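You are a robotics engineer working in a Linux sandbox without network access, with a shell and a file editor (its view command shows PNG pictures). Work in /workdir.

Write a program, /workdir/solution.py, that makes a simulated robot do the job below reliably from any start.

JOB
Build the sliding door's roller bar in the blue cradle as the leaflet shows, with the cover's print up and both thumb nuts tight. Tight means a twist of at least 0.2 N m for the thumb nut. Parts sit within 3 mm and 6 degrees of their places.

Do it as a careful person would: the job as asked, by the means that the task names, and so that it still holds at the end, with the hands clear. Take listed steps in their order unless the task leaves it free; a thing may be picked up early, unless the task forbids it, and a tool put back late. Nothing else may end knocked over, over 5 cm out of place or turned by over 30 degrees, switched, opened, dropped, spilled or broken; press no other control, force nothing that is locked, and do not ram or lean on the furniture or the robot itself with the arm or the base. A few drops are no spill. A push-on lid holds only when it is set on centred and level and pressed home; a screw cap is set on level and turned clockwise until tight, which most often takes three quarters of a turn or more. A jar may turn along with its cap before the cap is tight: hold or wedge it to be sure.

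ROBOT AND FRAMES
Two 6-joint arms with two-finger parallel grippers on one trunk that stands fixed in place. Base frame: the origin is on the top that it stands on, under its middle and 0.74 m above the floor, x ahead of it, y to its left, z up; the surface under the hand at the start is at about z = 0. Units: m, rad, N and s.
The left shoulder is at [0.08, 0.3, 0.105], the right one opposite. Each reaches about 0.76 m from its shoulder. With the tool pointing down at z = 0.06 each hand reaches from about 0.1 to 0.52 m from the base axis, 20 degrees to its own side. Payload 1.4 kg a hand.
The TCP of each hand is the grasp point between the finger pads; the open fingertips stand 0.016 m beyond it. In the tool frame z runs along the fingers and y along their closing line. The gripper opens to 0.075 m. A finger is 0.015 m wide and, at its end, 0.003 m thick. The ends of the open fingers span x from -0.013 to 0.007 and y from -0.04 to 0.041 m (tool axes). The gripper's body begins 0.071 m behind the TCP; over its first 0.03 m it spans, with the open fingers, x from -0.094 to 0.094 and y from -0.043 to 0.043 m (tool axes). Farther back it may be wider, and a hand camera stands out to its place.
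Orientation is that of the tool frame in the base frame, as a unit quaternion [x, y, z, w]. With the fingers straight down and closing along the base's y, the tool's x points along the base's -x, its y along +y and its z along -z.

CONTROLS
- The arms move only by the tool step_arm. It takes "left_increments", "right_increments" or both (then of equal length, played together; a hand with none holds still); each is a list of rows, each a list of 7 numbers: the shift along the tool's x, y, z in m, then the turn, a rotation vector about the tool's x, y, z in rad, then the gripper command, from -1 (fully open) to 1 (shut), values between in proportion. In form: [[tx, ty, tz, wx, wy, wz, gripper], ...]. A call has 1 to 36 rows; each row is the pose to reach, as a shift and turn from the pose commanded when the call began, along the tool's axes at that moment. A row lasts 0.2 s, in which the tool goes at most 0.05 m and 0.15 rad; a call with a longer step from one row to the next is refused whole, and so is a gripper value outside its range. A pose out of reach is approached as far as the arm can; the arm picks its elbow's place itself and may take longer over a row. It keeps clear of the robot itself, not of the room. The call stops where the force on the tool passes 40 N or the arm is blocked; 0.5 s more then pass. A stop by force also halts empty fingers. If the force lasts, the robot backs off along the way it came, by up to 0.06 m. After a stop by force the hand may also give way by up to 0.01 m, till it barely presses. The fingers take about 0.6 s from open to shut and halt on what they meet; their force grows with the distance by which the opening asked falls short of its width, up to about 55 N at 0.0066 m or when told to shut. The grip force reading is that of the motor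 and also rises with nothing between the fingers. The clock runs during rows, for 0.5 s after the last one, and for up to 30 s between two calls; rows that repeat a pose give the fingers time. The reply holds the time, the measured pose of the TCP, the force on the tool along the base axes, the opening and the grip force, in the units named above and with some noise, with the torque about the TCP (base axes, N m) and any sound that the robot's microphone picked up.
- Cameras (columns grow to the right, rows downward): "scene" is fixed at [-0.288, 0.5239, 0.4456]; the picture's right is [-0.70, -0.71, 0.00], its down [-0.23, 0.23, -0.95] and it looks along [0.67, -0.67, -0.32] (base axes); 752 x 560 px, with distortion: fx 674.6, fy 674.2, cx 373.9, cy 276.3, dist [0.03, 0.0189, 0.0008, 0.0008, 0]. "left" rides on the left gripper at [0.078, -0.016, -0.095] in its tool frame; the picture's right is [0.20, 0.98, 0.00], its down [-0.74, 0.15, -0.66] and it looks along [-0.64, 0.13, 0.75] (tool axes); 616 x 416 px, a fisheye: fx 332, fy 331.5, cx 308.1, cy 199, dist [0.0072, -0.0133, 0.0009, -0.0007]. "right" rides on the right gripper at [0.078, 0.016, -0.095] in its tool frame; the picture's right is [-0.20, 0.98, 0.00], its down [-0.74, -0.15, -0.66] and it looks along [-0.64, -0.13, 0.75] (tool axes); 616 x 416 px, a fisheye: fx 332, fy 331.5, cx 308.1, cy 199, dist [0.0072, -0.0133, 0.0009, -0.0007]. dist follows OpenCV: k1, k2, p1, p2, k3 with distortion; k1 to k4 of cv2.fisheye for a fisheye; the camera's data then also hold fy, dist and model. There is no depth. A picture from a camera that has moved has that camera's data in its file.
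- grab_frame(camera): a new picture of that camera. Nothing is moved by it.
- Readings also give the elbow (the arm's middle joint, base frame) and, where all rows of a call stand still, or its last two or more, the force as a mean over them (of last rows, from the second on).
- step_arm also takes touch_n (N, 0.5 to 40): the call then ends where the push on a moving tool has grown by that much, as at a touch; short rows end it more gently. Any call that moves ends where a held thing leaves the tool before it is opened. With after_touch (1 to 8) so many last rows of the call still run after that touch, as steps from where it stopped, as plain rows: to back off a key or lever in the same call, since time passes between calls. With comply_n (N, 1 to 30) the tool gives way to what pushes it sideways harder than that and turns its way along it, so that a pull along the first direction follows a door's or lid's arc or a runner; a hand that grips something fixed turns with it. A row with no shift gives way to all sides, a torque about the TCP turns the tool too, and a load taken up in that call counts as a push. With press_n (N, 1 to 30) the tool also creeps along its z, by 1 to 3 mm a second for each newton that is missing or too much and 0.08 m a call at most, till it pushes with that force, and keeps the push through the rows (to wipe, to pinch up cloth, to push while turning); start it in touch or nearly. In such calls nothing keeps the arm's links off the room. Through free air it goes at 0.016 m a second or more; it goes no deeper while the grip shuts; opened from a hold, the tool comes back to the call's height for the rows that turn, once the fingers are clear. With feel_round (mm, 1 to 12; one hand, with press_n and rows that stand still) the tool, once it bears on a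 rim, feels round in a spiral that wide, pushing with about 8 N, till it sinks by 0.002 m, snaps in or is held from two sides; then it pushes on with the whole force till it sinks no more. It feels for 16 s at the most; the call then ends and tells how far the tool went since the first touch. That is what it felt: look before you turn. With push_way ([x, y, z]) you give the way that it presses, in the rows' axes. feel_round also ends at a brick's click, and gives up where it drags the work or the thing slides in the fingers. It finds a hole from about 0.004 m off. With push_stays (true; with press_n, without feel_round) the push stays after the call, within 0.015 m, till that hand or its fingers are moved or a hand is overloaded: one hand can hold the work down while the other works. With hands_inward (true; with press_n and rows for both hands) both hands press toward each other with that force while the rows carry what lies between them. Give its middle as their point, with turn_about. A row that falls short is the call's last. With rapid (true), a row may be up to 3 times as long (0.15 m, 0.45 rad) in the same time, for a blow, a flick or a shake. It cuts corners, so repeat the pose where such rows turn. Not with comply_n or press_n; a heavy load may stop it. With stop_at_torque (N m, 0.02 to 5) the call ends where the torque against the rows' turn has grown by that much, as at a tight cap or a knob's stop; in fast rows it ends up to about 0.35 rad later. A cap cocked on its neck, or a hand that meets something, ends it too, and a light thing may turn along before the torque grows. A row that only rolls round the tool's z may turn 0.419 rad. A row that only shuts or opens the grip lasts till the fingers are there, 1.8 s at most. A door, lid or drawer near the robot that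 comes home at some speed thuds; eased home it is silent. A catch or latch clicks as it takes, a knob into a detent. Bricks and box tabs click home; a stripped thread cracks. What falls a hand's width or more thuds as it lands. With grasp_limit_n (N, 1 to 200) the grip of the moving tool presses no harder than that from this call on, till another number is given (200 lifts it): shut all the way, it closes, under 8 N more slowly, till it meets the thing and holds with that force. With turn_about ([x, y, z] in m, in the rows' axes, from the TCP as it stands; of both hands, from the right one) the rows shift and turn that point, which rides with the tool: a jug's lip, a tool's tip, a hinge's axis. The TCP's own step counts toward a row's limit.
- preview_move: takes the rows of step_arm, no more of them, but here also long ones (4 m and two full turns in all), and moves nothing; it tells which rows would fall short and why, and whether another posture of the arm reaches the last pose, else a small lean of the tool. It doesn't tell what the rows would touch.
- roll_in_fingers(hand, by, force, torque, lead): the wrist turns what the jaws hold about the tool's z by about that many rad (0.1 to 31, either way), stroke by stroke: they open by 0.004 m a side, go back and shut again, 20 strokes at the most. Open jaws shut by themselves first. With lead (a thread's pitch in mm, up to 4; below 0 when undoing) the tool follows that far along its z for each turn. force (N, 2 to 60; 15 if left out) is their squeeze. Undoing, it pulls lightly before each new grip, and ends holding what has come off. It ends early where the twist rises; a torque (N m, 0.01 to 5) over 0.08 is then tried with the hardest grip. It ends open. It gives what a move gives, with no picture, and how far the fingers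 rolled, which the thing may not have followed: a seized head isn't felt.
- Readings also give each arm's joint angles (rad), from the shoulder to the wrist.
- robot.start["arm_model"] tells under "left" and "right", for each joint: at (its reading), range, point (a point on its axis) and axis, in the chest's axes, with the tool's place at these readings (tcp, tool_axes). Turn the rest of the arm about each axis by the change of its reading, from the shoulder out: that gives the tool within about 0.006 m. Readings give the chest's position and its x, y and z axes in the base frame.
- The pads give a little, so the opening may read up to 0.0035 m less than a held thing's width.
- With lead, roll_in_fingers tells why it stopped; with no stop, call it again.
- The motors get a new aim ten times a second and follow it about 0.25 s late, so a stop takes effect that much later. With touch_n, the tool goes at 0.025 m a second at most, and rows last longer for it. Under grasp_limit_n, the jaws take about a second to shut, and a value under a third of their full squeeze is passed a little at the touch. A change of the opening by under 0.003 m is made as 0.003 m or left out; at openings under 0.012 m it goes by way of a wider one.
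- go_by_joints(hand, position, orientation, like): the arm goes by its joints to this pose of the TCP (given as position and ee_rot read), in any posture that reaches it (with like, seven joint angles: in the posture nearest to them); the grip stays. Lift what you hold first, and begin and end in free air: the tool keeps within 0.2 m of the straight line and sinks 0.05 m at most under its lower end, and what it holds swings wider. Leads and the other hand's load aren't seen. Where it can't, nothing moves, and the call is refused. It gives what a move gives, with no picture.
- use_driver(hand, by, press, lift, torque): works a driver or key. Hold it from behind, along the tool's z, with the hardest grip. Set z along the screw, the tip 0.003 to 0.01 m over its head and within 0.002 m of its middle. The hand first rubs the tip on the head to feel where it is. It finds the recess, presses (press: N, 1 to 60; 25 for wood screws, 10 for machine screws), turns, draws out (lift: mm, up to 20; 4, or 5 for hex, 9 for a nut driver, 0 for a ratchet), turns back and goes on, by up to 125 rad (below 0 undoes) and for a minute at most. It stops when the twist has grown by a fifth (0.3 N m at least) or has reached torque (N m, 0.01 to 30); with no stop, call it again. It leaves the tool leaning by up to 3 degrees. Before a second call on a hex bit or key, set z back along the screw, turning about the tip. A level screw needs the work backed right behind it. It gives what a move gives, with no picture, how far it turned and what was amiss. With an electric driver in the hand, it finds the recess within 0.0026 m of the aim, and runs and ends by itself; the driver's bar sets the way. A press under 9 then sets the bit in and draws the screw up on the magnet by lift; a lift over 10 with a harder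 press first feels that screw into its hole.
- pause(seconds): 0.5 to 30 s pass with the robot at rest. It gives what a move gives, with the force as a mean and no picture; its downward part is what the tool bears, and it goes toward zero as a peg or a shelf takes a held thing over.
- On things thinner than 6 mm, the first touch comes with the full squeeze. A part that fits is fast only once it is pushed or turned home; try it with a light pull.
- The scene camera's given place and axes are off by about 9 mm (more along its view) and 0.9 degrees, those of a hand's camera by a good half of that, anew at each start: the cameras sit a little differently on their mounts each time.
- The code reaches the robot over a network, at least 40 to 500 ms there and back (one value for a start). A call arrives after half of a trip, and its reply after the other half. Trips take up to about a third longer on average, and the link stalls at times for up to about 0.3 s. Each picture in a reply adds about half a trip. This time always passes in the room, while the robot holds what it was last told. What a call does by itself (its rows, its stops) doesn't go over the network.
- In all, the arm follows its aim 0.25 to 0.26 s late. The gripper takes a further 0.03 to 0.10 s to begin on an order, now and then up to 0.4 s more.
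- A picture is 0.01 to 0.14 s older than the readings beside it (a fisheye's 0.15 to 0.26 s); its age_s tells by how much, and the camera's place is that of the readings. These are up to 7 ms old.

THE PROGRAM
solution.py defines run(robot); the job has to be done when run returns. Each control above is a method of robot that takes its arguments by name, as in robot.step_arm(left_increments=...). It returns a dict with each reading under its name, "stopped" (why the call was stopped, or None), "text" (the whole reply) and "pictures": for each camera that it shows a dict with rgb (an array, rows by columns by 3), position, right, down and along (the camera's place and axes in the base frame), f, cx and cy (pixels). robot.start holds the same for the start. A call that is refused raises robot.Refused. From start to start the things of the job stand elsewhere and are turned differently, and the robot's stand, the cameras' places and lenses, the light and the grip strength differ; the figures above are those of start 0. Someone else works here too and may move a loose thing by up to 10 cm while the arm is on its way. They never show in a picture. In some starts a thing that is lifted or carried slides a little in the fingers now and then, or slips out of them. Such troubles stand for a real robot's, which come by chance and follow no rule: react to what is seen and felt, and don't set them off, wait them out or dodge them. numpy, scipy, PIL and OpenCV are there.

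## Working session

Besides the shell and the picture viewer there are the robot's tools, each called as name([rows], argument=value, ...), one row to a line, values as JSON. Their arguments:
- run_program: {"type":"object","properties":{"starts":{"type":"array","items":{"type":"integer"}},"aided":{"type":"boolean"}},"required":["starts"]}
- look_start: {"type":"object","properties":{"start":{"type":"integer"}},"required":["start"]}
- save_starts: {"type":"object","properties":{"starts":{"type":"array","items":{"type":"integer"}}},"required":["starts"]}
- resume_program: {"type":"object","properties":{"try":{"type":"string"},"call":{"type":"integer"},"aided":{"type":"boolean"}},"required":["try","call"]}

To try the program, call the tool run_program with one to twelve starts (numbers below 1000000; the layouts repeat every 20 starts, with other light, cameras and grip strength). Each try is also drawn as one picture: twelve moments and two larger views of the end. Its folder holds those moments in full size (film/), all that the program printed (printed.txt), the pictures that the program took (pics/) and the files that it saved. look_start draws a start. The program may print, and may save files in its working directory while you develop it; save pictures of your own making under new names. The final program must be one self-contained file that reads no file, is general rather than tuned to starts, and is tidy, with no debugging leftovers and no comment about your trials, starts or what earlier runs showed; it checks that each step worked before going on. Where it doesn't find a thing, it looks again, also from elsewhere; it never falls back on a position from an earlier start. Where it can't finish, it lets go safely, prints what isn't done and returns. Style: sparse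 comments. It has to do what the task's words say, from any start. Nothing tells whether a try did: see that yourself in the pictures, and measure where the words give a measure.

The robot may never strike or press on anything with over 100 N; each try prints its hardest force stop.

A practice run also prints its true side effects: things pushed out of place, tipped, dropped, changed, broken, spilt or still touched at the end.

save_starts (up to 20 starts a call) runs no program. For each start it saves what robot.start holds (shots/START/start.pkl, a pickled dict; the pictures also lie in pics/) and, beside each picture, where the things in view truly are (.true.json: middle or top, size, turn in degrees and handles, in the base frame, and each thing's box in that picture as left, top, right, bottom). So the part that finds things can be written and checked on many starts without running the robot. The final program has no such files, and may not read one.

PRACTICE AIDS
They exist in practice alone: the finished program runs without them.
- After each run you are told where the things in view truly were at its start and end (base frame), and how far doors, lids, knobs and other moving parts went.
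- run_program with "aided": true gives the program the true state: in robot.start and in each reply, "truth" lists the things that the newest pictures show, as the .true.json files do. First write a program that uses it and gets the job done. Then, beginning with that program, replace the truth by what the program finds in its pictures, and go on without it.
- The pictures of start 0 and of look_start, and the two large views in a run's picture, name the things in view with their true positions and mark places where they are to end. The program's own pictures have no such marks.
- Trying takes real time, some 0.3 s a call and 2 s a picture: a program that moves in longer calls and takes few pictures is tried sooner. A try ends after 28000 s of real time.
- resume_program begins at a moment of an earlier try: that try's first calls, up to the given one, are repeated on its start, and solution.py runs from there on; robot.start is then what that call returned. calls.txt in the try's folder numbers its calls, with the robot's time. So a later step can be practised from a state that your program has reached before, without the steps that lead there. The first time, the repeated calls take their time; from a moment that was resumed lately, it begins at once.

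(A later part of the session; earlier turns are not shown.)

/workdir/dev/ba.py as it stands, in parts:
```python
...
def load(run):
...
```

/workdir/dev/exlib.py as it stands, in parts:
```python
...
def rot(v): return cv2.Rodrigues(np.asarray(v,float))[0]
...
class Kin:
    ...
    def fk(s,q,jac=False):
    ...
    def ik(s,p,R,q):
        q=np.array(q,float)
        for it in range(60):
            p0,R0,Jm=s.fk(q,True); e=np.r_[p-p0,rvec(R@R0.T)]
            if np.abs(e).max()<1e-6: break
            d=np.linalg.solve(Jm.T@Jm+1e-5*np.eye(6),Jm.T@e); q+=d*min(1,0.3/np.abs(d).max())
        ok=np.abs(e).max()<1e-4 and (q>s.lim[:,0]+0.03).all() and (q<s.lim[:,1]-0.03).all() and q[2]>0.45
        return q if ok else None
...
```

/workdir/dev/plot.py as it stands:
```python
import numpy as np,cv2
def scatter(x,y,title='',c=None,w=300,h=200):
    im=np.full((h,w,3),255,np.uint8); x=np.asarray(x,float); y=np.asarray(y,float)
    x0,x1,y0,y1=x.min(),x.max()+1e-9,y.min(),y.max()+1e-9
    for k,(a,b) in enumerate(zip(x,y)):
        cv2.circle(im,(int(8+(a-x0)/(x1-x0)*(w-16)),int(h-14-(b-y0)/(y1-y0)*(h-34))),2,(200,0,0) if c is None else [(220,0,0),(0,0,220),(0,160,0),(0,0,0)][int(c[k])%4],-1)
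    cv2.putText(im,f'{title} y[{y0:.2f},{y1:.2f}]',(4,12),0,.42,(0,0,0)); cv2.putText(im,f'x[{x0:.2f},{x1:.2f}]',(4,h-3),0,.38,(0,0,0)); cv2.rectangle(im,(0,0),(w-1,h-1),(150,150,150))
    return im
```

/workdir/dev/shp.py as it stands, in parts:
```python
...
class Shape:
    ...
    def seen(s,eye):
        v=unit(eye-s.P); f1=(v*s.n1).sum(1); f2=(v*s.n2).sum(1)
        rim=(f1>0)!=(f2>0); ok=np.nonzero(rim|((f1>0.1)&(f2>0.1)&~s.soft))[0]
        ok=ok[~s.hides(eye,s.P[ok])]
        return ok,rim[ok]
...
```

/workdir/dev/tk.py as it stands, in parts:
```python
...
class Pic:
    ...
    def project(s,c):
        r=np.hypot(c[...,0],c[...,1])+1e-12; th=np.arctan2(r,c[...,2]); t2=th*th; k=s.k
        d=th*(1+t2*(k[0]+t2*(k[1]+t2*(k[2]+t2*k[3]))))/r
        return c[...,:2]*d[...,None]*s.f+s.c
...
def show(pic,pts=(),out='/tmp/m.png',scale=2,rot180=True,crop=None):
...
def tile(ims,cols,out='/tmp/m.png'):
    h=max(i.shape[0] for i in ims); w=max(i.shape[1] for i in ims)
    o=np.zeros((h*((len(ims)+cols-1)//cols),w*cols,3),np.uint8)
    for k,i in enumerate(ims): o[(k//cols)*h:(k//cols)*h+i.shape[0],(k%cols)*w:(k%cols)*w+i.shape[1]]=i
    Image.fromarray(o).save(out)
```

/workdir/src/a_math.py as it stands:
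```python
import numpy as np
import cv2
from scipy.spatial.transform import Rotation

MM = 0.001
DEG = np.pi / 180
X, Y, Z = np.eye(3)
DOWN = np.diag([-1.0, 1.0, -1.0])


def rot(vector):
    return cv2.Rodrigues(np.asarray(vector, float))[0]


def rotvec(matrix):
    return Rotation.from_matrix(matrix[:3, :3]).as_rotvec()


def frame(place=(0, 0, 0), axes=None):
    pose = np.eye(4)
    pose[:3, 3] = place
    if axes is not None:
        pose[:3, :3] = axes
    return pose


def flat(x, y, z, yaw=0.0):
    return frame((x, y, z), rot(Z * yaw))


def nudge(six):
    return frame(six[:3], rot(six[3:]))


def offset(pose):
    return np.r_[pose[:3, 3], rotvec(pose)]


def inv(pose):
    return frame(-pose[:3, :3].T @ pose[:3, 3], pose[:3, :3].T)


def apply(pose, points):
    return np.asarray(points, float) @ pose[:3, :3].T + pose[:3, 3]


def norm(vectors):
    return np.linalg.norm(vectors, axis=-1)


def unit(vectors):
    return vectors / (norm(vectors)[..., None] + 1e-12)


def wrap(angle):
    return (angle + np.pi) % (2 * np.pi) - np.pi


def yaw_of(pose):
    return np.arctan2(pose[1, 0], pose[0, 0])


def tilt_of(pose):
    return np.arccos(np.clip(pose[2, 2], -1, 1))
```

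```bash
cd /workdir && cat dev/km2.py dev/ba.py solution.py | head -220; ls start0/pics runs/008_start38 runs/008_start38/film
```

```text
from tk import *
import exlib
from plot import *
from scipy.optimize import least_squares
np.set_printoptions(precision=2,suppress=True,linewidth=220)
V,O,dims=pickle.load(open('ba.pkl','rb'))
st=pickle.load(open(f'../shots/18/start.pkl','rb'))
def grav(K,q):
    R=np.eye(3); t=np.zeros(3); A=[];P=[]
    for i in range(6):
        A.append(R@K.ax[i]); P.append(R@K.pt[i]+t); r=rot(K.ax[i]*(q[i]-K.at[i])); t=t+R@(K.pt[i]-r@K.pt[i]); R=R@r
    p=R@K.tcp+t; z=(R@K.R0)[:,2]
    M=[(1,1.4,(P[1]+P[2])/2),(2,.9,(P[2]+P[3])/2),(3,.45,P[4]),(5,.9,p-.11*z)]
    return np.array([sum(np.cross(c-P[j],[0,0,-9.8*m])@A[j] for k,m,c in M if k>=j) for j in range(6)])
groups={'off':(6,.05),'mount':(6,[.008]*3+[.008]*3),'lag':(6,1),'grav':(6,.02),'scale':(6,.02),'base':(6,[.01]*3+[.02]*3),'sin':(12,.02),'sin2':(12,.01)}
def fitall(use,show=False):
  ims=[]
  for side in['right','left']:
    K=exlib.Kin(st,side); D=[v for v in V if v['run']=='005_start38' and v['side']==side and v['med']<.3 and v['n']>250 and abs(v['q']-v['e']['qc']).max()<.045]
    D=[v for v in D if np.sqrt(np.diag(np.linalg.inv(v['H'])))[3:].max()<.0015]
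    for v in D: v['g']=grav(K,v['q']); v['rel']=inv(frame(*K.fk(v['q'])))@v['pose']
    sig=np.concatenate([np.ones(groups[u][0])*groups[u][1] for u in use])
    def sp(x):
        d={k:np.zeros(groups[k][0]) for k in groups}; i=0
        for u in use: d[u]=x[i:i+groups[u][0]]; i+=groups[u][0]
        return d
    B=frame(K.pt[0])
    def qt(d,v):
        q=v['q']; return q+d['off']+d['lag']*(q-v['e']['qc'])+d['grav']*v['g']+d['scale']*(q-K.at)+d['sin'][:6]*np.sin(q)+d['sin'][6:]*np.cos(q)+d['sin2'][:6]*np.sin(2*q)+d['sin2'][6:]*np.cos(2*q)
    def pred(d,v): return B@nudge(d['base'])@inv(B)@frame(*K.fk(qt(d,v)))@v['rel']@nudge(d['mount'])
    f=lambda d:np.concatenate([offset(inv(pred(d,v))@v['T'])/[.001,.001,.001,.004,.004,.004] for v in D])
    r=least_squares(lambda x:np.r_[f(sp(x)),x/sig],np.zeros(len(sig)),loss='soft_l1',x_scale=sig,max_nfev=12); d=sp(r.x)
    e=f(d).reshape(-1,6)*[1,1,1,.23,.23,.23]
    print(side,len(D),use,'res',e.std(0))
    if show:
        for u in use: print('    ',u,d[u]*({'mount':np.r_[[1e3]*3,[1/DEG]*3],'base':np.r_[[1e3]*3,[1/DEG]*3],'lag':1}.get(u,1/DEG)))
        rows=[]
        for v in D:
            Tt=B@inv(nudge(d['base']))@inv(B)@v['T']@inv(nudge(d['mount']))@inv(v['rel']); q0=qt(d,v); q=q0.copy()
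            for _ in range(5):
                p,R,Jm=K.fk(q,True); q+=np.linalg.solve(Jm,np.r_[Tt[:3,3]-p,rotvec(Tt[:3,:3]@R.T)])
            rows.append(np.r_[q-q0,v['q'],v['q']-v['e']['qc']])
        r=np.array(rows)
        ims+=[scatter(r[:,6+j],r[:,j]/DEG,f'{side} e{j} vs q') for j in range(6)]
        ims+=[scatter(r[:,12+j]/DEG,r[:,j]/DEG,f'{side} e{j} vs q-qc') for j in range(6)]
  if show: tile(ims,6)
b=['off','mount','lag']
fitall(b); fitall(b+['grav']); fitall(b+['scale']); fitall(b+['base']); fitall(b+['sin']); fitall(b+['grav','base'],True); fitall(b+['grav','base','sin','sin2'])
from models import *
import exlib, sys, os
from scipy.optimize import least_squares
import scipy.sparse as sp
from scipy.sparse.linalg import spsolve
np.set_printoptions(precision=2,suppress=True,linewidth=200)
def grad(pic,Xc,n):
    r0=(pic.project(Xc)*n).sum(1)
    return r0,np.stack([((pic.project(Xc+e*1e-6)*n).sum(1)-r0)/1e-6 for e in np.eye(3)],1)
def load(run):
    L=pickle.load(open(f'../runs/{run}/log.pkl','rb')); R=pickle.load(open(f'rough_{run}.pkl','rb')); V=[]
    for side in['right','left']:
        K=exlib.Kin(L['start'],side); E=[(i,e) for i,e in enumerate(L[side]) if 'pic' in e and e[side+'_grip_width']>.07]
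        med=np.median([e['pic']['rgb'][...,1] for i,e in E[::3]],0); free=cv2.erode((med>95).astype(np.uint8),np.ones((9,9)))
        def pred(x,q,pose):
            return frame(*K.fk(q+x[:6]))@inv(frame(*K.fk(q)))@pose@nudge(x[6:])
        D=[(np.array(e[side+'_joint angles'])[exlib.J],Pic(e['pic']).pose,R[side,i]) for i,e in E if (side,i) in R]
        x=least_squares(lambda x:np.r_[np.concatenate([offset(inv(pred(x,q,p))@T)/[.002,.002,.002,.008,.008,.008] for q,p,T in D]),x/([.04]*6+[.004]*3+[.008]*3)],np.zeros(12)).x
        for i,e in E:
            p=Pic(e['pic']); p.free=free; p.rgb=e['pic']['rgb']; q=np.array(e[side+'_joint angles'])[exlib.J]
            V.append(dict(run=run,side=side,i=i,pic=p,q=q,T=pred(x,q,p.pose),truth=e['truth'],e={k:v for k,v in e.items() if k not in('pic','truth')}))
    return V
if __name__=='__main__':
    V=load('005_start18')+load('005_start38')
    O={'cradle':['cradle',flat(.329,-.15,0,-np.pi/2)]}
    for v in V:
        v['objs']=['cradle']
        for t in v['truth']:
            if t['name'] not in KINDS: continue
            k=(t['name'],tuple(t['centre'])); T=flat(*t['centre'][:2],t['foot_top_z'][0],t['yaw']*DEG)
            if t['name']=='track guide': T=T@flat(0,.009,0)
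            O.setdefault(k,[t['name'],T]); v['objs'].append(k)
    O0={k:o[1].copy() for k,o in O.items()}
    dims={k:dict(KINDS[k][1]) for k in KINDS}; fixed={('axle plate','L'),('cover plate','L'),('track guide','by')}
    di={}; n=6*len(V); oi={}
    for k in O: oi[k]=n; n+=3
    for k in dims:
        di[k]=n; n+=len(dims[k])
    for it,reach in enumerate([14,14,14,10,10,10,7,7,7,5,5,4,4,3,3,3,2,2,2,2,2,1.5,1.5,1.5,1.5]):
        SH={k:build(k,dims[k]) for k in KINDS}; dP={}
        for k in dims:
            dP[k]=np.stack([SH[k].points(verts(k,{**dims[k],a:dims[k][a]+.01})-SH[k].V)/.01 for a in dims[k]],2)
        H=np.zeros((n,n)); g=np.zeros(n); allr=[]
        for vi,v in enumerate(V):
            p=v['pic']; p.rgb=p.raw['rgb'].astype(np.float32); Hv=np.zeros((6,6)); rs=[]
            for k in v['objs']:
                name,T=O[k]; Tc=inv(v['T'])@T
                if Tc[2,3]<-.05 or norm(Tc[:3,3])>(.45 if name in('cradle','axle plate','cover plate') else .33): continue
                i,nn,d,w,obs=match(p,SH[name],Tc,reach)
                if len(i)<5: continue
                P=SH[name].P[i]; Xc=apply(Tc,P); r,G=grad(p,Xc,nn); r=r-d
                w=w/(1+(r/(reach*.3))**2)/.5**2; Go=G@Tc[:3,:3]
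                Jm=np.c_[-G,-np.cross(Xc,G),Go[:,:2],np.cross(P,Go)[:,2],np.einsum('ni,nij->nj',Go,dP[name][i])]
                ix=np.r_[vi*6:vi*6+6,oi[k]:oi[k]+3,di[name]:di[name]+len(dims[name])]
                H[np.ix_(ix,ix)]+=Jm.T@(Jm*w[:,None]); g[ix]+=Jm.T@(w*r); rs.append(r); Hv+=Jm[:,:6].T@(Jm[:,:6]*w[:,None])
            p.rgb=None; rs=np.concatenate(rs) if rs else np.ones(1); v['med']=np.median(abs(rs)); v['n']=len(rs); v['H']=Hv; allr.append(rs)
            ix=np.arange(vi*6,vi*6+6); H[ix,ix]+=1/np.array([.003]*3+[.015]*3)**2
        for k in O:
            ix=np.arange(oi[k],oi[k]+3); e=offset(inv(O0[k])@O[k][1])[[0,1,5]]; w=1/np.array([.0003,.0003,.006])**2*(1e-4 if k=='cradle' else .01 if k[0]=='track guide' else 1)
            if it<9 and k!='cradle': w=w*1e3
            H[ix,ix]+=w; g[ix]+=w*e
        for k in dims:
            for j,a in enumerate(dims[k]): H[di[k]+j,di[k]+j]+=1e8 if (k,a) in fixed or it<11 else 4
        x=-np.linalg.solve(H,g)
        for vi,v in enumerate(V): v['T']=v['T']@nudge(x[vi*6:vi*6+6])
        for k in O: a=x[oi[k]:oi[k]+3]; O[k][1]=O[k][1]@flat(a[0],a[1],0,a[2] if k=='cradle' or 'plate' in k[0] or k[0] in('end buffer','track guide') else 0)
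        for k in dims:
            for j,a in enumerate(dims[k]): dims[k][a]+=x[di[k]+j]
        print(it,reach,np.median(abs(np.concatenate(allr))),flush=True)
    for k in dims: print(k,{a:round(float(b),2) for a,b in dims[k].items()})
    for k in O: print(k,offset(inv(O0[k])@O[k][1])[[0,1,5]]*[1e3,1e3,1/DEG])
    for v in V: v['pose']=v['pic'].pose; del v['pic']
    pickle.dump((V,O,dims),open('ba.pkl','wb'))
import numpy as np, cv2, time, pickle
from scipy.spatial.transform import Rotation as Rot
DOWN=np.array([[-1.,0,0],[0,1,0],[0,0,-1]])
def rot(v): return cv2.Rodrigues(np.asarray(v,float))[0]
def rvec(R): return Rot.from_matrix(R).as_rotvec()
def Rz(a): return rot([0,0,a])
def Ry(a): return rot([0,a,0])
def Rx(a): return rot([a,0,0])
J=[0,1,3,4,5,6]
class Kin:
    def __init__(s,start,side):
        m=start['arm_model'][side]; c=np.array(start['chest position'])
        s.at=np.array(m['at'])[J]; s.lim=np.array(m['range'])[J]; s.pt=np.array(m['point'])[J]+c
        s.ax=np.array(m['axis'])[J]; s.ax/=np.linalg.norm(s.ax,axis=1,keepdims=True)
        s.tcp=np.array(m['tcp'])+c; s.R0=Rot.from_matrix(np.array(m['tool_axes']).T).as_matrix()
    def fk(s,q,jac=False):
        R=np.eye(3); t=np.zeros(3); A=[];P=[]
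        for i in range(6):
            A.append(R@s.ax[i]); P.append(R@s.pt[i]+t)
            r=rot(s.ax[i]*(q[i]-s.at[i])); t=t+R@(s.pt[i]-r@s.pt[i]); R=R@r
        p=R@s.tcp+t
        if jac:
            A=np.array(A);P=np.array(P)
            return p,R@s.R0,np.vstack([np.cross(A,p-P).T,A.T])
        return p,R@s.R0
    def ik(s,p,R,q):
        q=np.array(q,float)
        for it in range(60):
            p0,R0,Jm=s.fk(q,True); e=np.r_[p-p0,rvec(R@R0.T)]
            if np.abs(e).max()<1e-6: break
            d=np.linalg.solve(Jm.T@Jm+1e-5*np.eye(6),Jm.T@e); q+=d*min(1,0.3/np.abs(d).max())
        ok=np.abs(e).max()<1e-4 and (q>s.lim[:,0]+0.03).all() and (q<s.lim[:,1]-0.03).all() and q[2]>0.45
        return q if ok else None
class Arm:
    def __init__(s,robot,side):
        s.r=robot; s.side=side; s.g=-1; s.k=Kin(robot.start,side); s.take(robot.start); s.qc=s.q.copy(); s.log=[]
    def take(s,d):
        s.d=d; s.p=np.array(d[s.side+'_position']); s.R=Rot.from_quat(d[s.side+'_ee_rot']).as_matrix(); s.q=np.array(d[s.side+'_joint angles'])[J]
    def play(s,qs,g=None,**kw):
        if g is not None: s.g=g
        p0,R0=s.k.fk(s.qc); rows=[]; full=[]; last=s.qc
        for q in qs:
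            a,b=s.k.fk(last),s.k.fk(q); n=int(max(np.linalg.norm(a[0]-b[0])/.046,np.linalg.norm(rvec(a[1].T@b[1]))/.14))+1
            full+=[last+(q-last)*(k+1)/n for k in range(n)]; last=q
        for q in full:
            p,R=s.k.fk(q); rows.append(list(R0.T@(p-p0))+list(rvec(R0.T@R))+[s.g])
        d=s.r.step_arm(**{s.side+'_increments':rows},**kw); s.take(d); s.qc=np.array(qs[-1])
        extra=[l for l in d['text'].split('\n') if 'reach' in l or 'short' in l]
        if extra or d['stopped']: print('!!',extra,d['stopped'])
        s.log.append(dict(qc=s.qc.copy(),**{k:v for k,v in d.items() if k not in('pictures','truth')}))
        return d
    def goq(s,q,hold=0,**kw):
        for n in range(1,36):
            qs=[s.qc+(q-s.qc)*k/n for k in range(n+1)]; T=[s.k.fk(x) for x in qs]
            if all(np.linalg.norm(a[0]-b[0])<0.04 and np.linalg.norm(rvec(a[1].T@b[1]))<0.14 for a,b in zip(T,T[1:])): break
        return s.play(qs[1:]+[q]*hold,**kw)
    def go(s,p,R,**kw):
        q=s.k.ik(np.array(p,float),R,s.qc)
        if q is None: return None
        return s.goq(q,**kw)
    def pic(s):
        d=s.r.grab_frame(camera=s.side); p=d['pictures'][s.side]
        s.log[-1]['pic']=p; s.log[-1]['truth']=d.get('truth'); return p
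def run(robot):
    A={s:Arm(robot,s) for s in ['left','right']}; L=A['left']; R=A['right']
    R.go([0.33,-0.12,0.12],Rz(0.0)@DOWN)
    for z,pitch in[(0.15,1.2),(0.10,1.35)]:
        print(L.go([0.27,0.05,z+.02],Rz(-1.3)@Ry(-pitch)@DOWN,hold=1) is None)
        for g in([-1,1] if z>.12 else [0]):
            for yaw in [0,0.8,1.57,2.3,-0.7,-1.3]:
                R.go([0.33,-0.12,0.12],Rz(yaw)@DOWN,g=g,hold=3); L.play([L.qc]); L.pic(); L.log[-1]['other']=R.log[-1]
    L.go([0.3,0.25,0.15],Ry(-0.4)@DOWN)
    for a in(L,R):
        a.go([0.2,0.5 if a is L else -0.42,0.1],DOWN)
        for g in[-1,-.5,0,.3,.6,1]:
            a.play([a.qc]*5,g=g); a.pic(); print(g,a.d[a.side+'_grip_width'],a.d[a.side+'_gripper_force'])
    pickle.dump({s:A[s].log for s in A}|{'start':robot.start},open('log.pkl','wb'))
runs/008_start38:
calls.txt
film
film.png
log.pkl
pics
printed.txt
solution.py

runs/008_start38/film:
00_0s.png
01_11s.png
02_17s.png
03_32s.png
04_39s.png
05_54s.png
06_61s.png
07_75s.png
08_83s.png
09_94s.png
10_101s.png
11_112s.png

start0/pics:
000_left.json
000_left.png
000_right.json
000_right.png
000_scene.json
000_scene.png
```

View /workdir/start0/pics/000_scene.png

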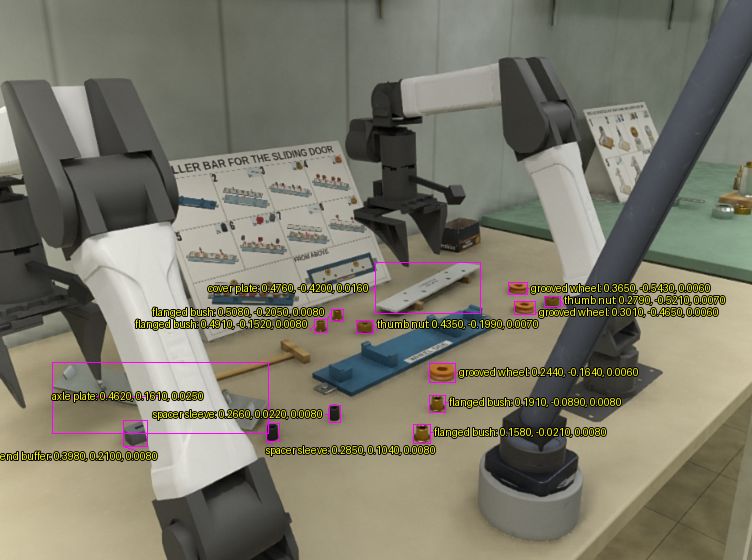

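```bash
cd /workdir/dev && cat > t1.py <<'E'
from tk import *
L=pickle.load(open('../runs/008_start38/log.pkl','rb'))
ims=[]
for side in['left','right']:
    E=[e for e in L[side] if 'pic' in e and 'other' not in e]
    for e in E:
        print(side,e[side+'_grip_width'])
    ims+=[show(Pic(e['pic']),out=None,scale=1) for e in E[::2]]
tile(ims,3)
E
python3 t1.py
```

```text
left 0.075
left 0.0561
left 0.0381
left 0.026
left 0.015
left 0.0
right 0.075
right 0.0561
right 0.0381
right 0.026
right 0.015
right 0.0
```

View /tmp/m.png

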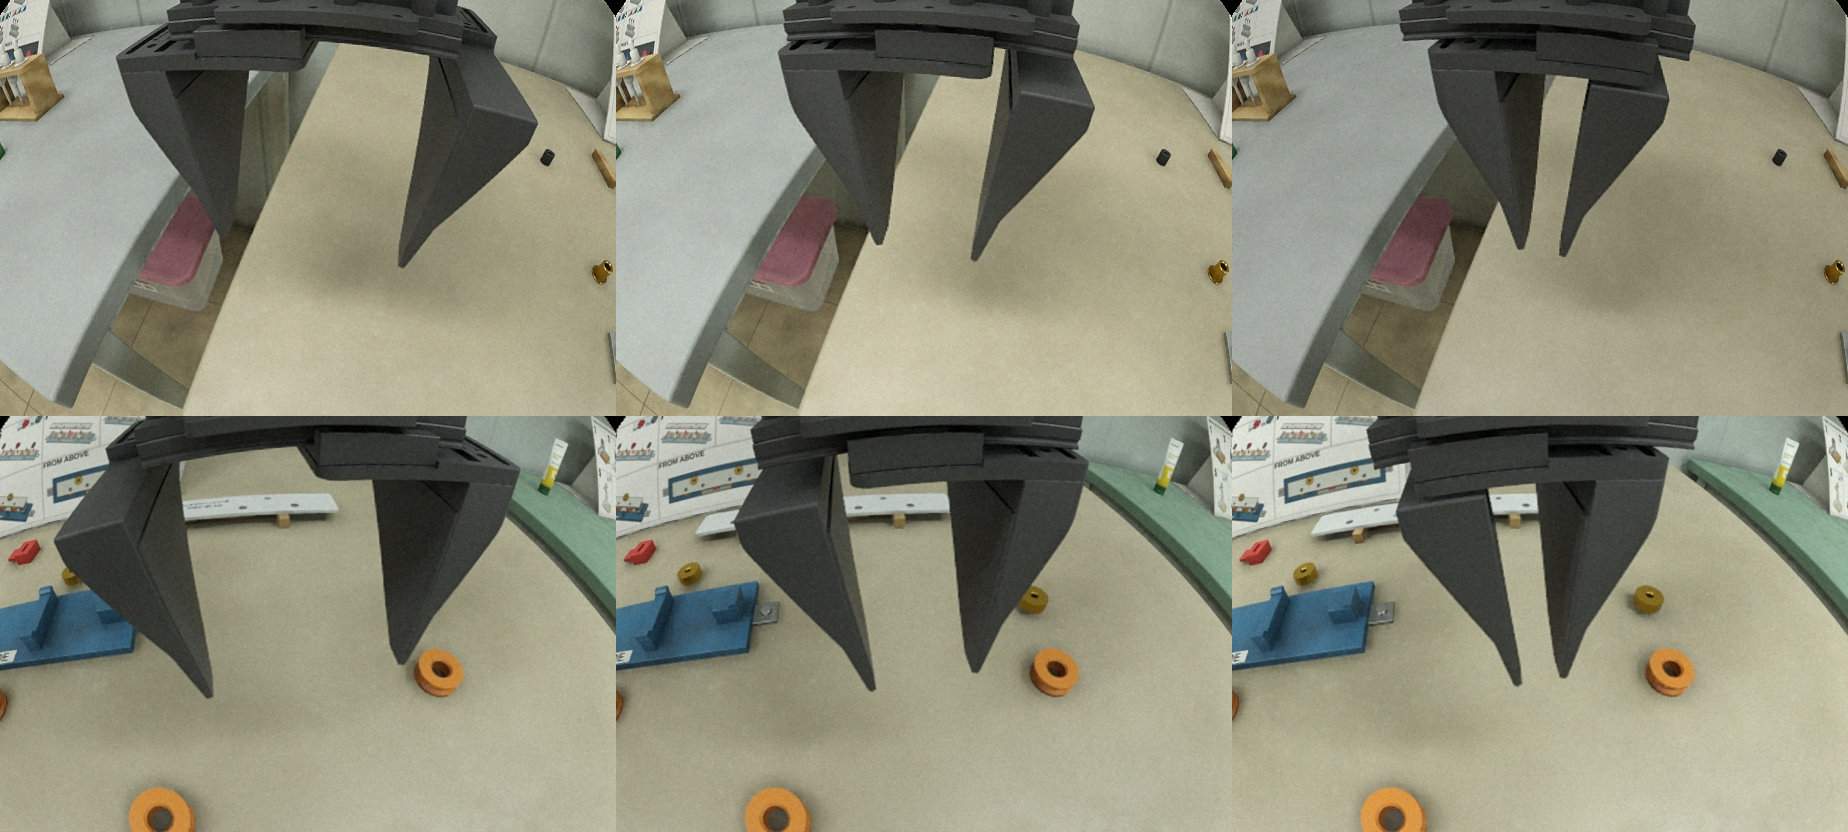

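```bash
cd /workdir/dev && cat > t1.py <<'E'
from tk import *
L=pickle.load(open('../runs/008_start38/log.pkl','rb'))
E=[e for e in L['left'] if 'pic' in e and 'other' in e]
print(len(E))
ims=[show(Pic(e['pic']),out=None,scale=2,crop=(130,0,460,260)) for e in E[:6]]
tile(ims,3)
E
python3 t1.py
```

```text
18
```

View /tmp/m.png

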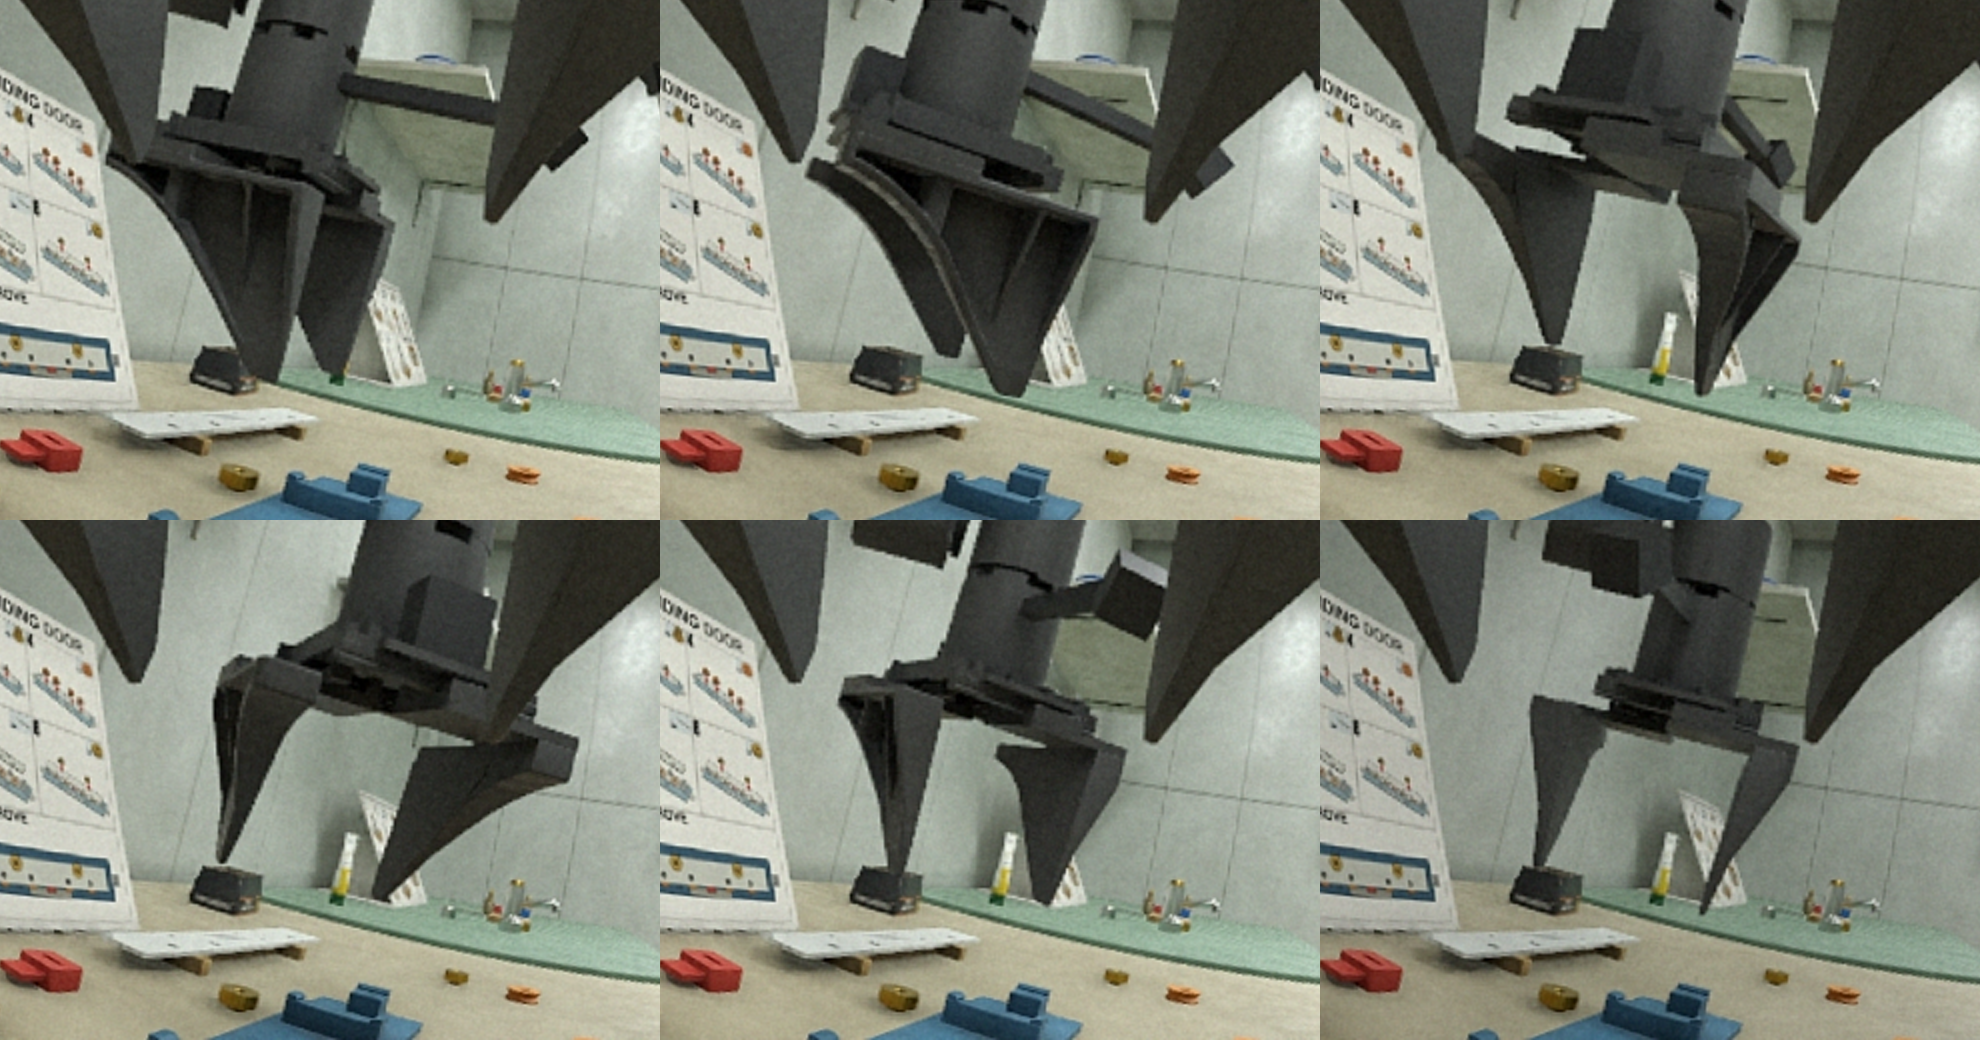

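```bash
cd /workdir/dev && cat > t1.py <<'E'
from tk import *
L=pickle.load(open('../runs/008_start38/log.pkl','rb'))
ims=[]
for side,crop in[('left',(190,130,420,270)),('right',(190,130,420,270))]:
    E=[e for e in L[side] if 'pic' in e and 'other' not in e]
    for e in [E[0],E[3]]:
        p=Pic(e['pic']); p.raw=dict(p.raw); p.raw['rgb']=(255*(p.raw['rgb']/255.)**.55).astype(np.uint8)
        ims+=[show(p,out=None,scale=4,crop=crop,rot180=False)]
tile(ims,2)
E
python3 t1.py
```

```text
(no output)
```

View /tmp/m.png

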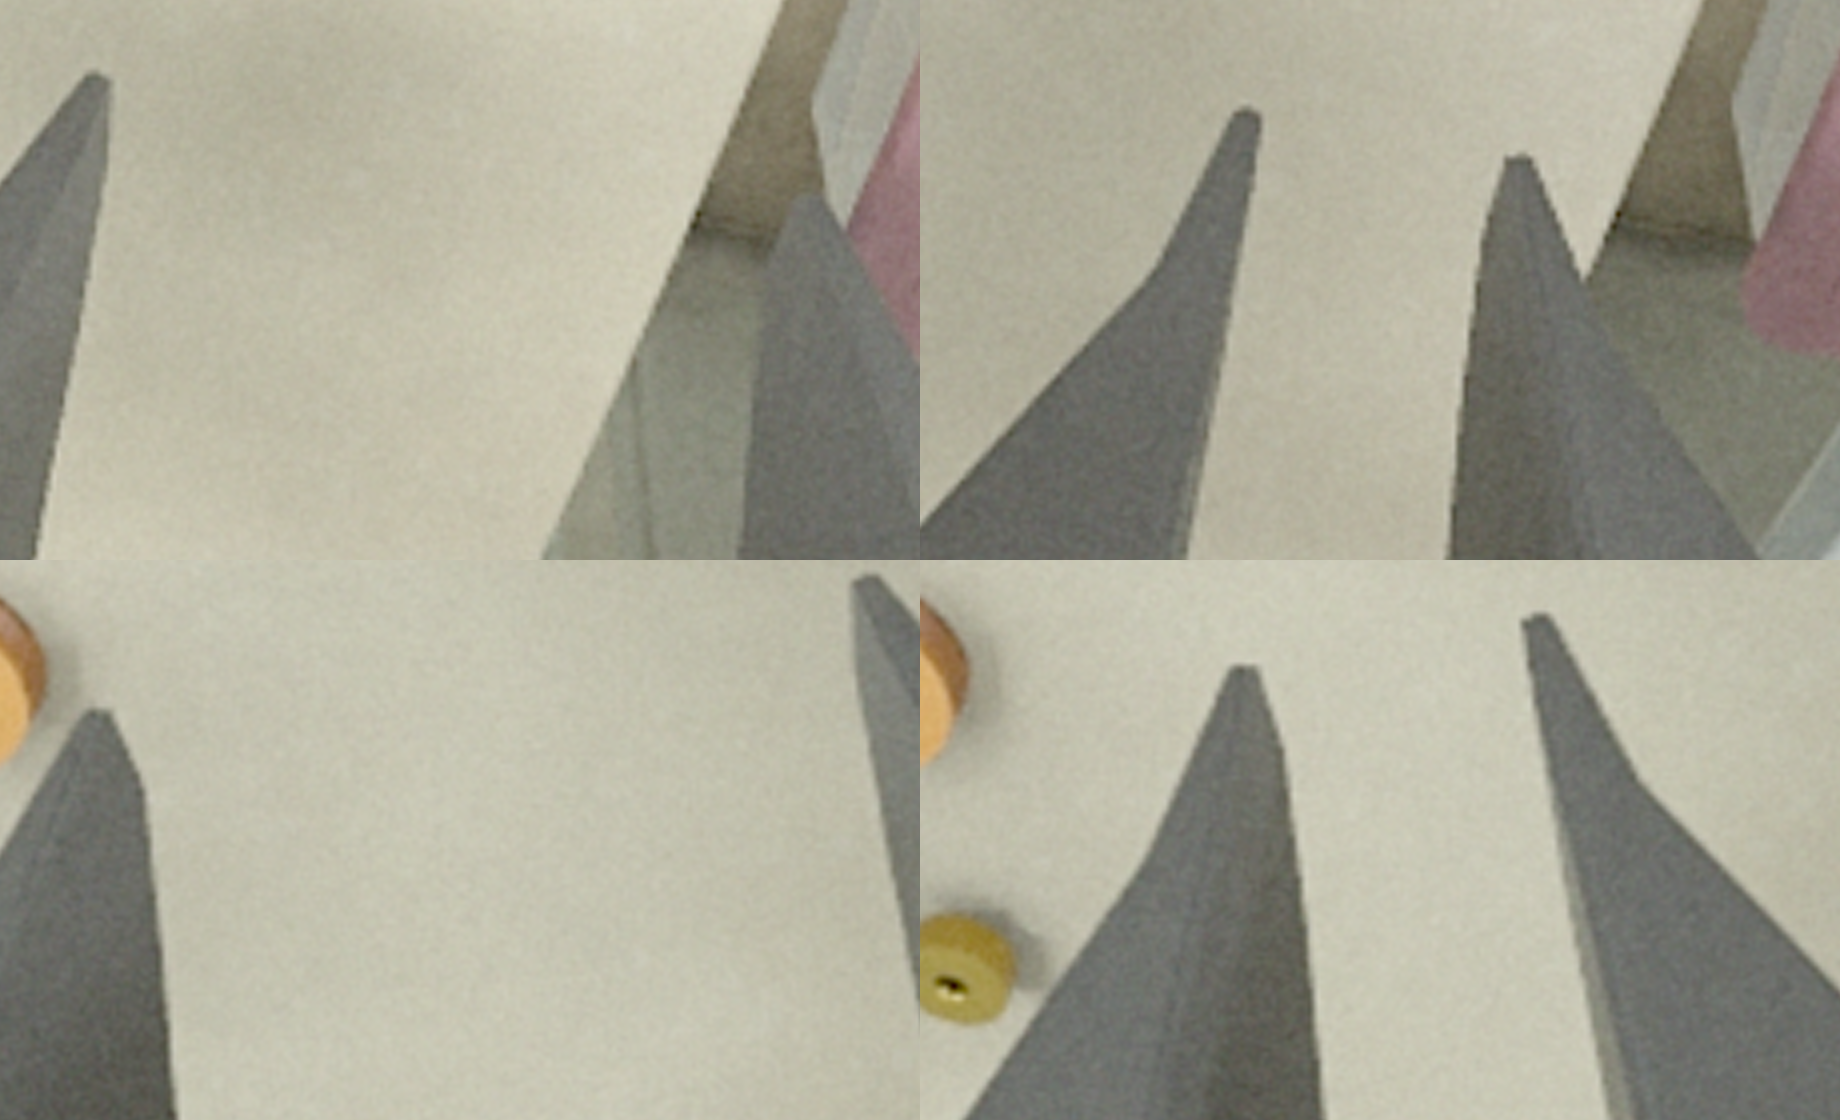

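```bash
cd /workdir/dev && cat > t2.py <<'E'
from tk import *
import exlib
from plot import *
np.set_printoptions(precision=3,suppress=True,linewidth=200)
ims=[]
for run in['005_start38','007_start18']:
  L=pickle.load(open(f'../runs/{run}/log.pkl','rb'))
  st=L.get('start') or pickle.load(open('../shots/18/start.pkl','rb'))
  for side in['right','left']:
    if side not in L or len(L[side])<20: continue
    K=exlib.Kin(st,side); D=[];T=[]
    for e in L[side]:
        if side+'_joint angles' not in e: continue
        q=np.array(e[side+'_joint angles'])[exlib.J]
        q2=K.ik(np.array(e[side+'_position']),Rotation.from_quat(e[side+'_ee_rot']).as_matrix(),q)
        p,R,Jm=K.fk(q,True)
        if abs(q-e['qc']).max()>.05: continue
        D.append(q-e['qc']); T.append(Jm.T@np.r_[e[side+'_wrist_force'],e[side+'_ft_torque']])
    D=np.array(D);T=np.array(T)
    print(run,side,len(D))
    for j in range(6):
        a=np.polyfit(T[:,j],D[:,j],1); print('  ',j,'K',round(1/a[0],1),'bias',round(a[1]*1e3,1),'res',round((D[:,j]-np.polyval(a,T[:,j])).std()*1e3,1),'sd',round(D[:,j].std()*1e3,1))
    if side=='right': ims+=[scatter(T[:,j],D[:,j]*1e3,f'{j}') for j in range(6)]
tile(ims,6)
E
python3 t2.py
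```

```text
005_start38 right 64
   0 K 161.4 bias 1.0 res 6.2 sd 6.5
   1 K -39.7 bias 3.3 res 11.3 sd 17.6
   2 K 83.6 bias 1.3 res 6.8 sd 17.2
   3 K -134.0 bias 1.4 res 13.7 sd 15.4
   4 K 66.8 bias 1.1 res 14.8 sd 14.9
   5 K 32.5 bias 1.9 res 16.1 sd 16.7
005_start38 left 76
   0 K 158.9 bias 0.9 res 5.5 sd 5.8
   1 K -37.9 bias 0.6 res 11.2 sd 17.1
   2 K 79.9 bias 1.3 res 7.4 sd 18.1
   3 K -248.6 bias 0.8 res 12.1 sd 12.7
   4 K 29.8 bias 2.1 res 13.1 sd 13.8
   5 K 20.3 bias 1.1 res 17.7 sd 18.9
007_start18 right 61
   0 K 98.6 bias -1.4 res 3.6 sd 4.1
   1 K -36.8 bias 1.1 res 11.2 sd 14.0
   2 K 81.8 bias 4.0 res 5.3 sd 12.3
   3 K -115.0 bias -4.6 res 8.5 sd 10.0
   4 K -62.2 bias -2.7 res 8.4 sd 8.5
   5 K 12.8 bias -0.9 res 4.8 sd 6.6
```

View /tmp/m.png

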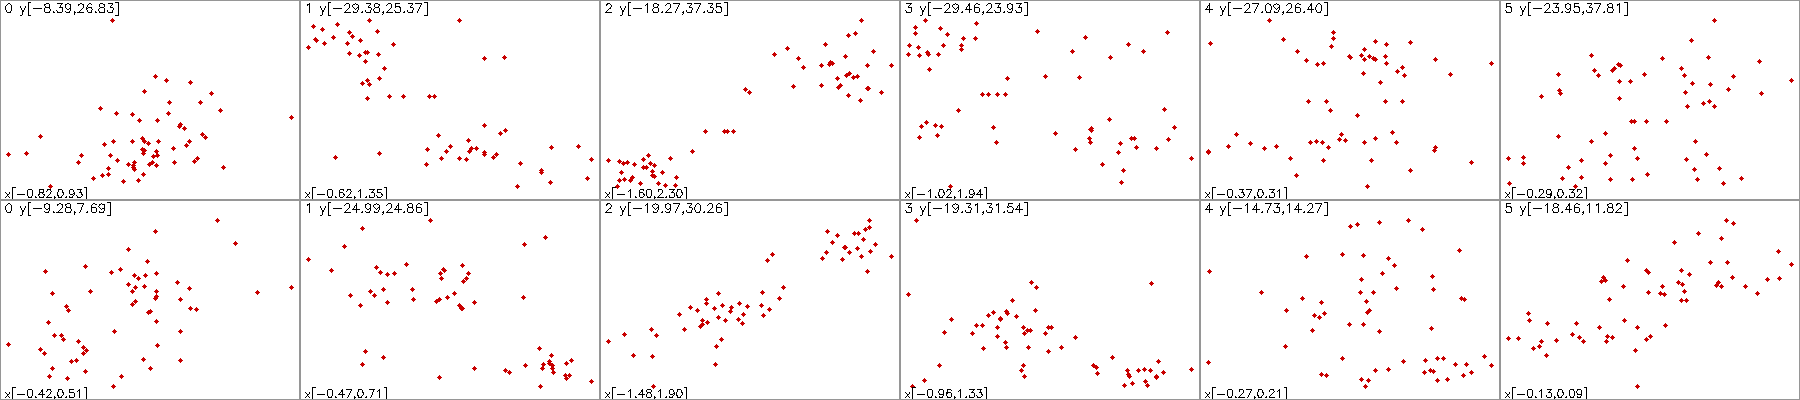

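```bash
cd /workdir/dev && cat > fing.py <<'E'
from shp import *
import exlib
from scipy.optimize import least_squares
np.set_printoptions(precision=2,suppress=True,linewidth=200)
L=pickle.load(open('../runs/008_start38/log.pkl','rb'))
def tool(e,s): return frame(e[s+'_position'],Rotation.from_quat(e[s+'_ee_rot']).as_matrix())
D=dict(z0=16,a0=-5,b0=3,t0=2.5, z1=-5,a1=-14,b1=9,t1=6, z2=-30,a2=-27,b2=17,t2=16, z3=-55,a3=-48,b3=25,t3=24, u0=2.5,u1=5,u2=8,u3=10,y0=0)
def sect(d,i):
    z,a,b,t,u=[d[k+str(i)] for k in 'zabtu']; y=d['y0']
    return np.array([[a,y,z],[b,y,z],[b,t,z],[a,u,z]])*MM
def solids(d): return [np.vstack([sect(d,i),sect(d,i+1)]) for i in range(3)]
E=[e for e in L['left'] if 'other' in e][:12]
cl=[[(268,385),(338,378)],[(350,393),(290,355)],[(385,393),(232,342)],[(222,340),(382,380)],[(237,358),(382,383)],[(218,345),(385,392)]]
cl=np.array(cl,float); cl=np.dstack([130+(660-cl[...,0])/2,(520-cl[...,1])/2])
def rel(x,e): 
    T=tool(e['other'],'right'); return inv(Pic(e['pic']).pose)@frame(T[:3,3]+x[:3],rot(x[3:6])@T[:3,:3]@rot(Z*x[6]))
def f(x):
    r=[]
    for e,c in zip(E,cl):
        uv=Pic(e['pic']).project(apply(rel(x,e),[[-.001,.0385,.016],[-.001,-.0385,.016]]))
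        r.append(min((uv-c).ravel(),(uv[::-1]-c).ravel(),key=lambda a:a@a))
    return np.r_[np.concatenate(r),x/[.03,.03,.03,.05,.05,.05,.05]]
x=least_squares(f,np.zeros(7)).x; print(x,f(x)[:24].std())
V=[dict(pic=Pic(e['pic']),T=rel(x,e),w=e['other']['right_grip_width'],g='side%d'%i) for i,e in enumerate(E)]
for s in['left','right']:
    for e in L[s]:
        if 'pic' in e and 'other' not in e: V.append(dict(pic=Pic(e['pic']),T=inv(Pic(e['pic']).pose)@tool(e,s),w=e[s+'_grip_width'],g=s))
for s in['left','right']: print(s,np.mean([offset(inv(v['T'])) for v in V if v['g']==s],0)*1e3)
pickle.dump((V,D),open('/tmp/fing.pkl','wb'))
def both(d,w): return [S*[1,sg,1]+[0,sg*w/2,0] for sg in(1,-1) for S in solids(d)]
def draw(V,D,idx,crop,scale=2):
    ims=[]
    for i in idx:
        v=V[i]; sh=Shape(both(D,v['w']),step=2*MM); k,rim=sh.seen(inv(v['T'])[:3,3]); p=v['pic']
        q=Pic(p.raw); q.raw=dict(p.raw); q.raw['rgb']=(255*(p.raw['rgb']/255.)**.55).astype(np.uint8)
        ims.append(show(q,[p.project(apply(v['T'],sh.P[k[rim]]))],out=None,scale=scale,crop=crop))
    return ims
if __name__=='__main__':
    tile(draw(V,D,[0,1,2,5],(150,30,450,230))+draw(V,D,[12,21],(0,100,616,416),1),3)
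E
python3 fing.py
```

```text
[-0.   -0.    0.02 -0.06 -0.11 -0.01  0.02] 2.653490442943424
left [  76.93  -16.19  -94.69 -597.32 -488.52 1303.46]
right [  77.77   15.77  -94.82 -513.23 -631.41 1690.39]
```

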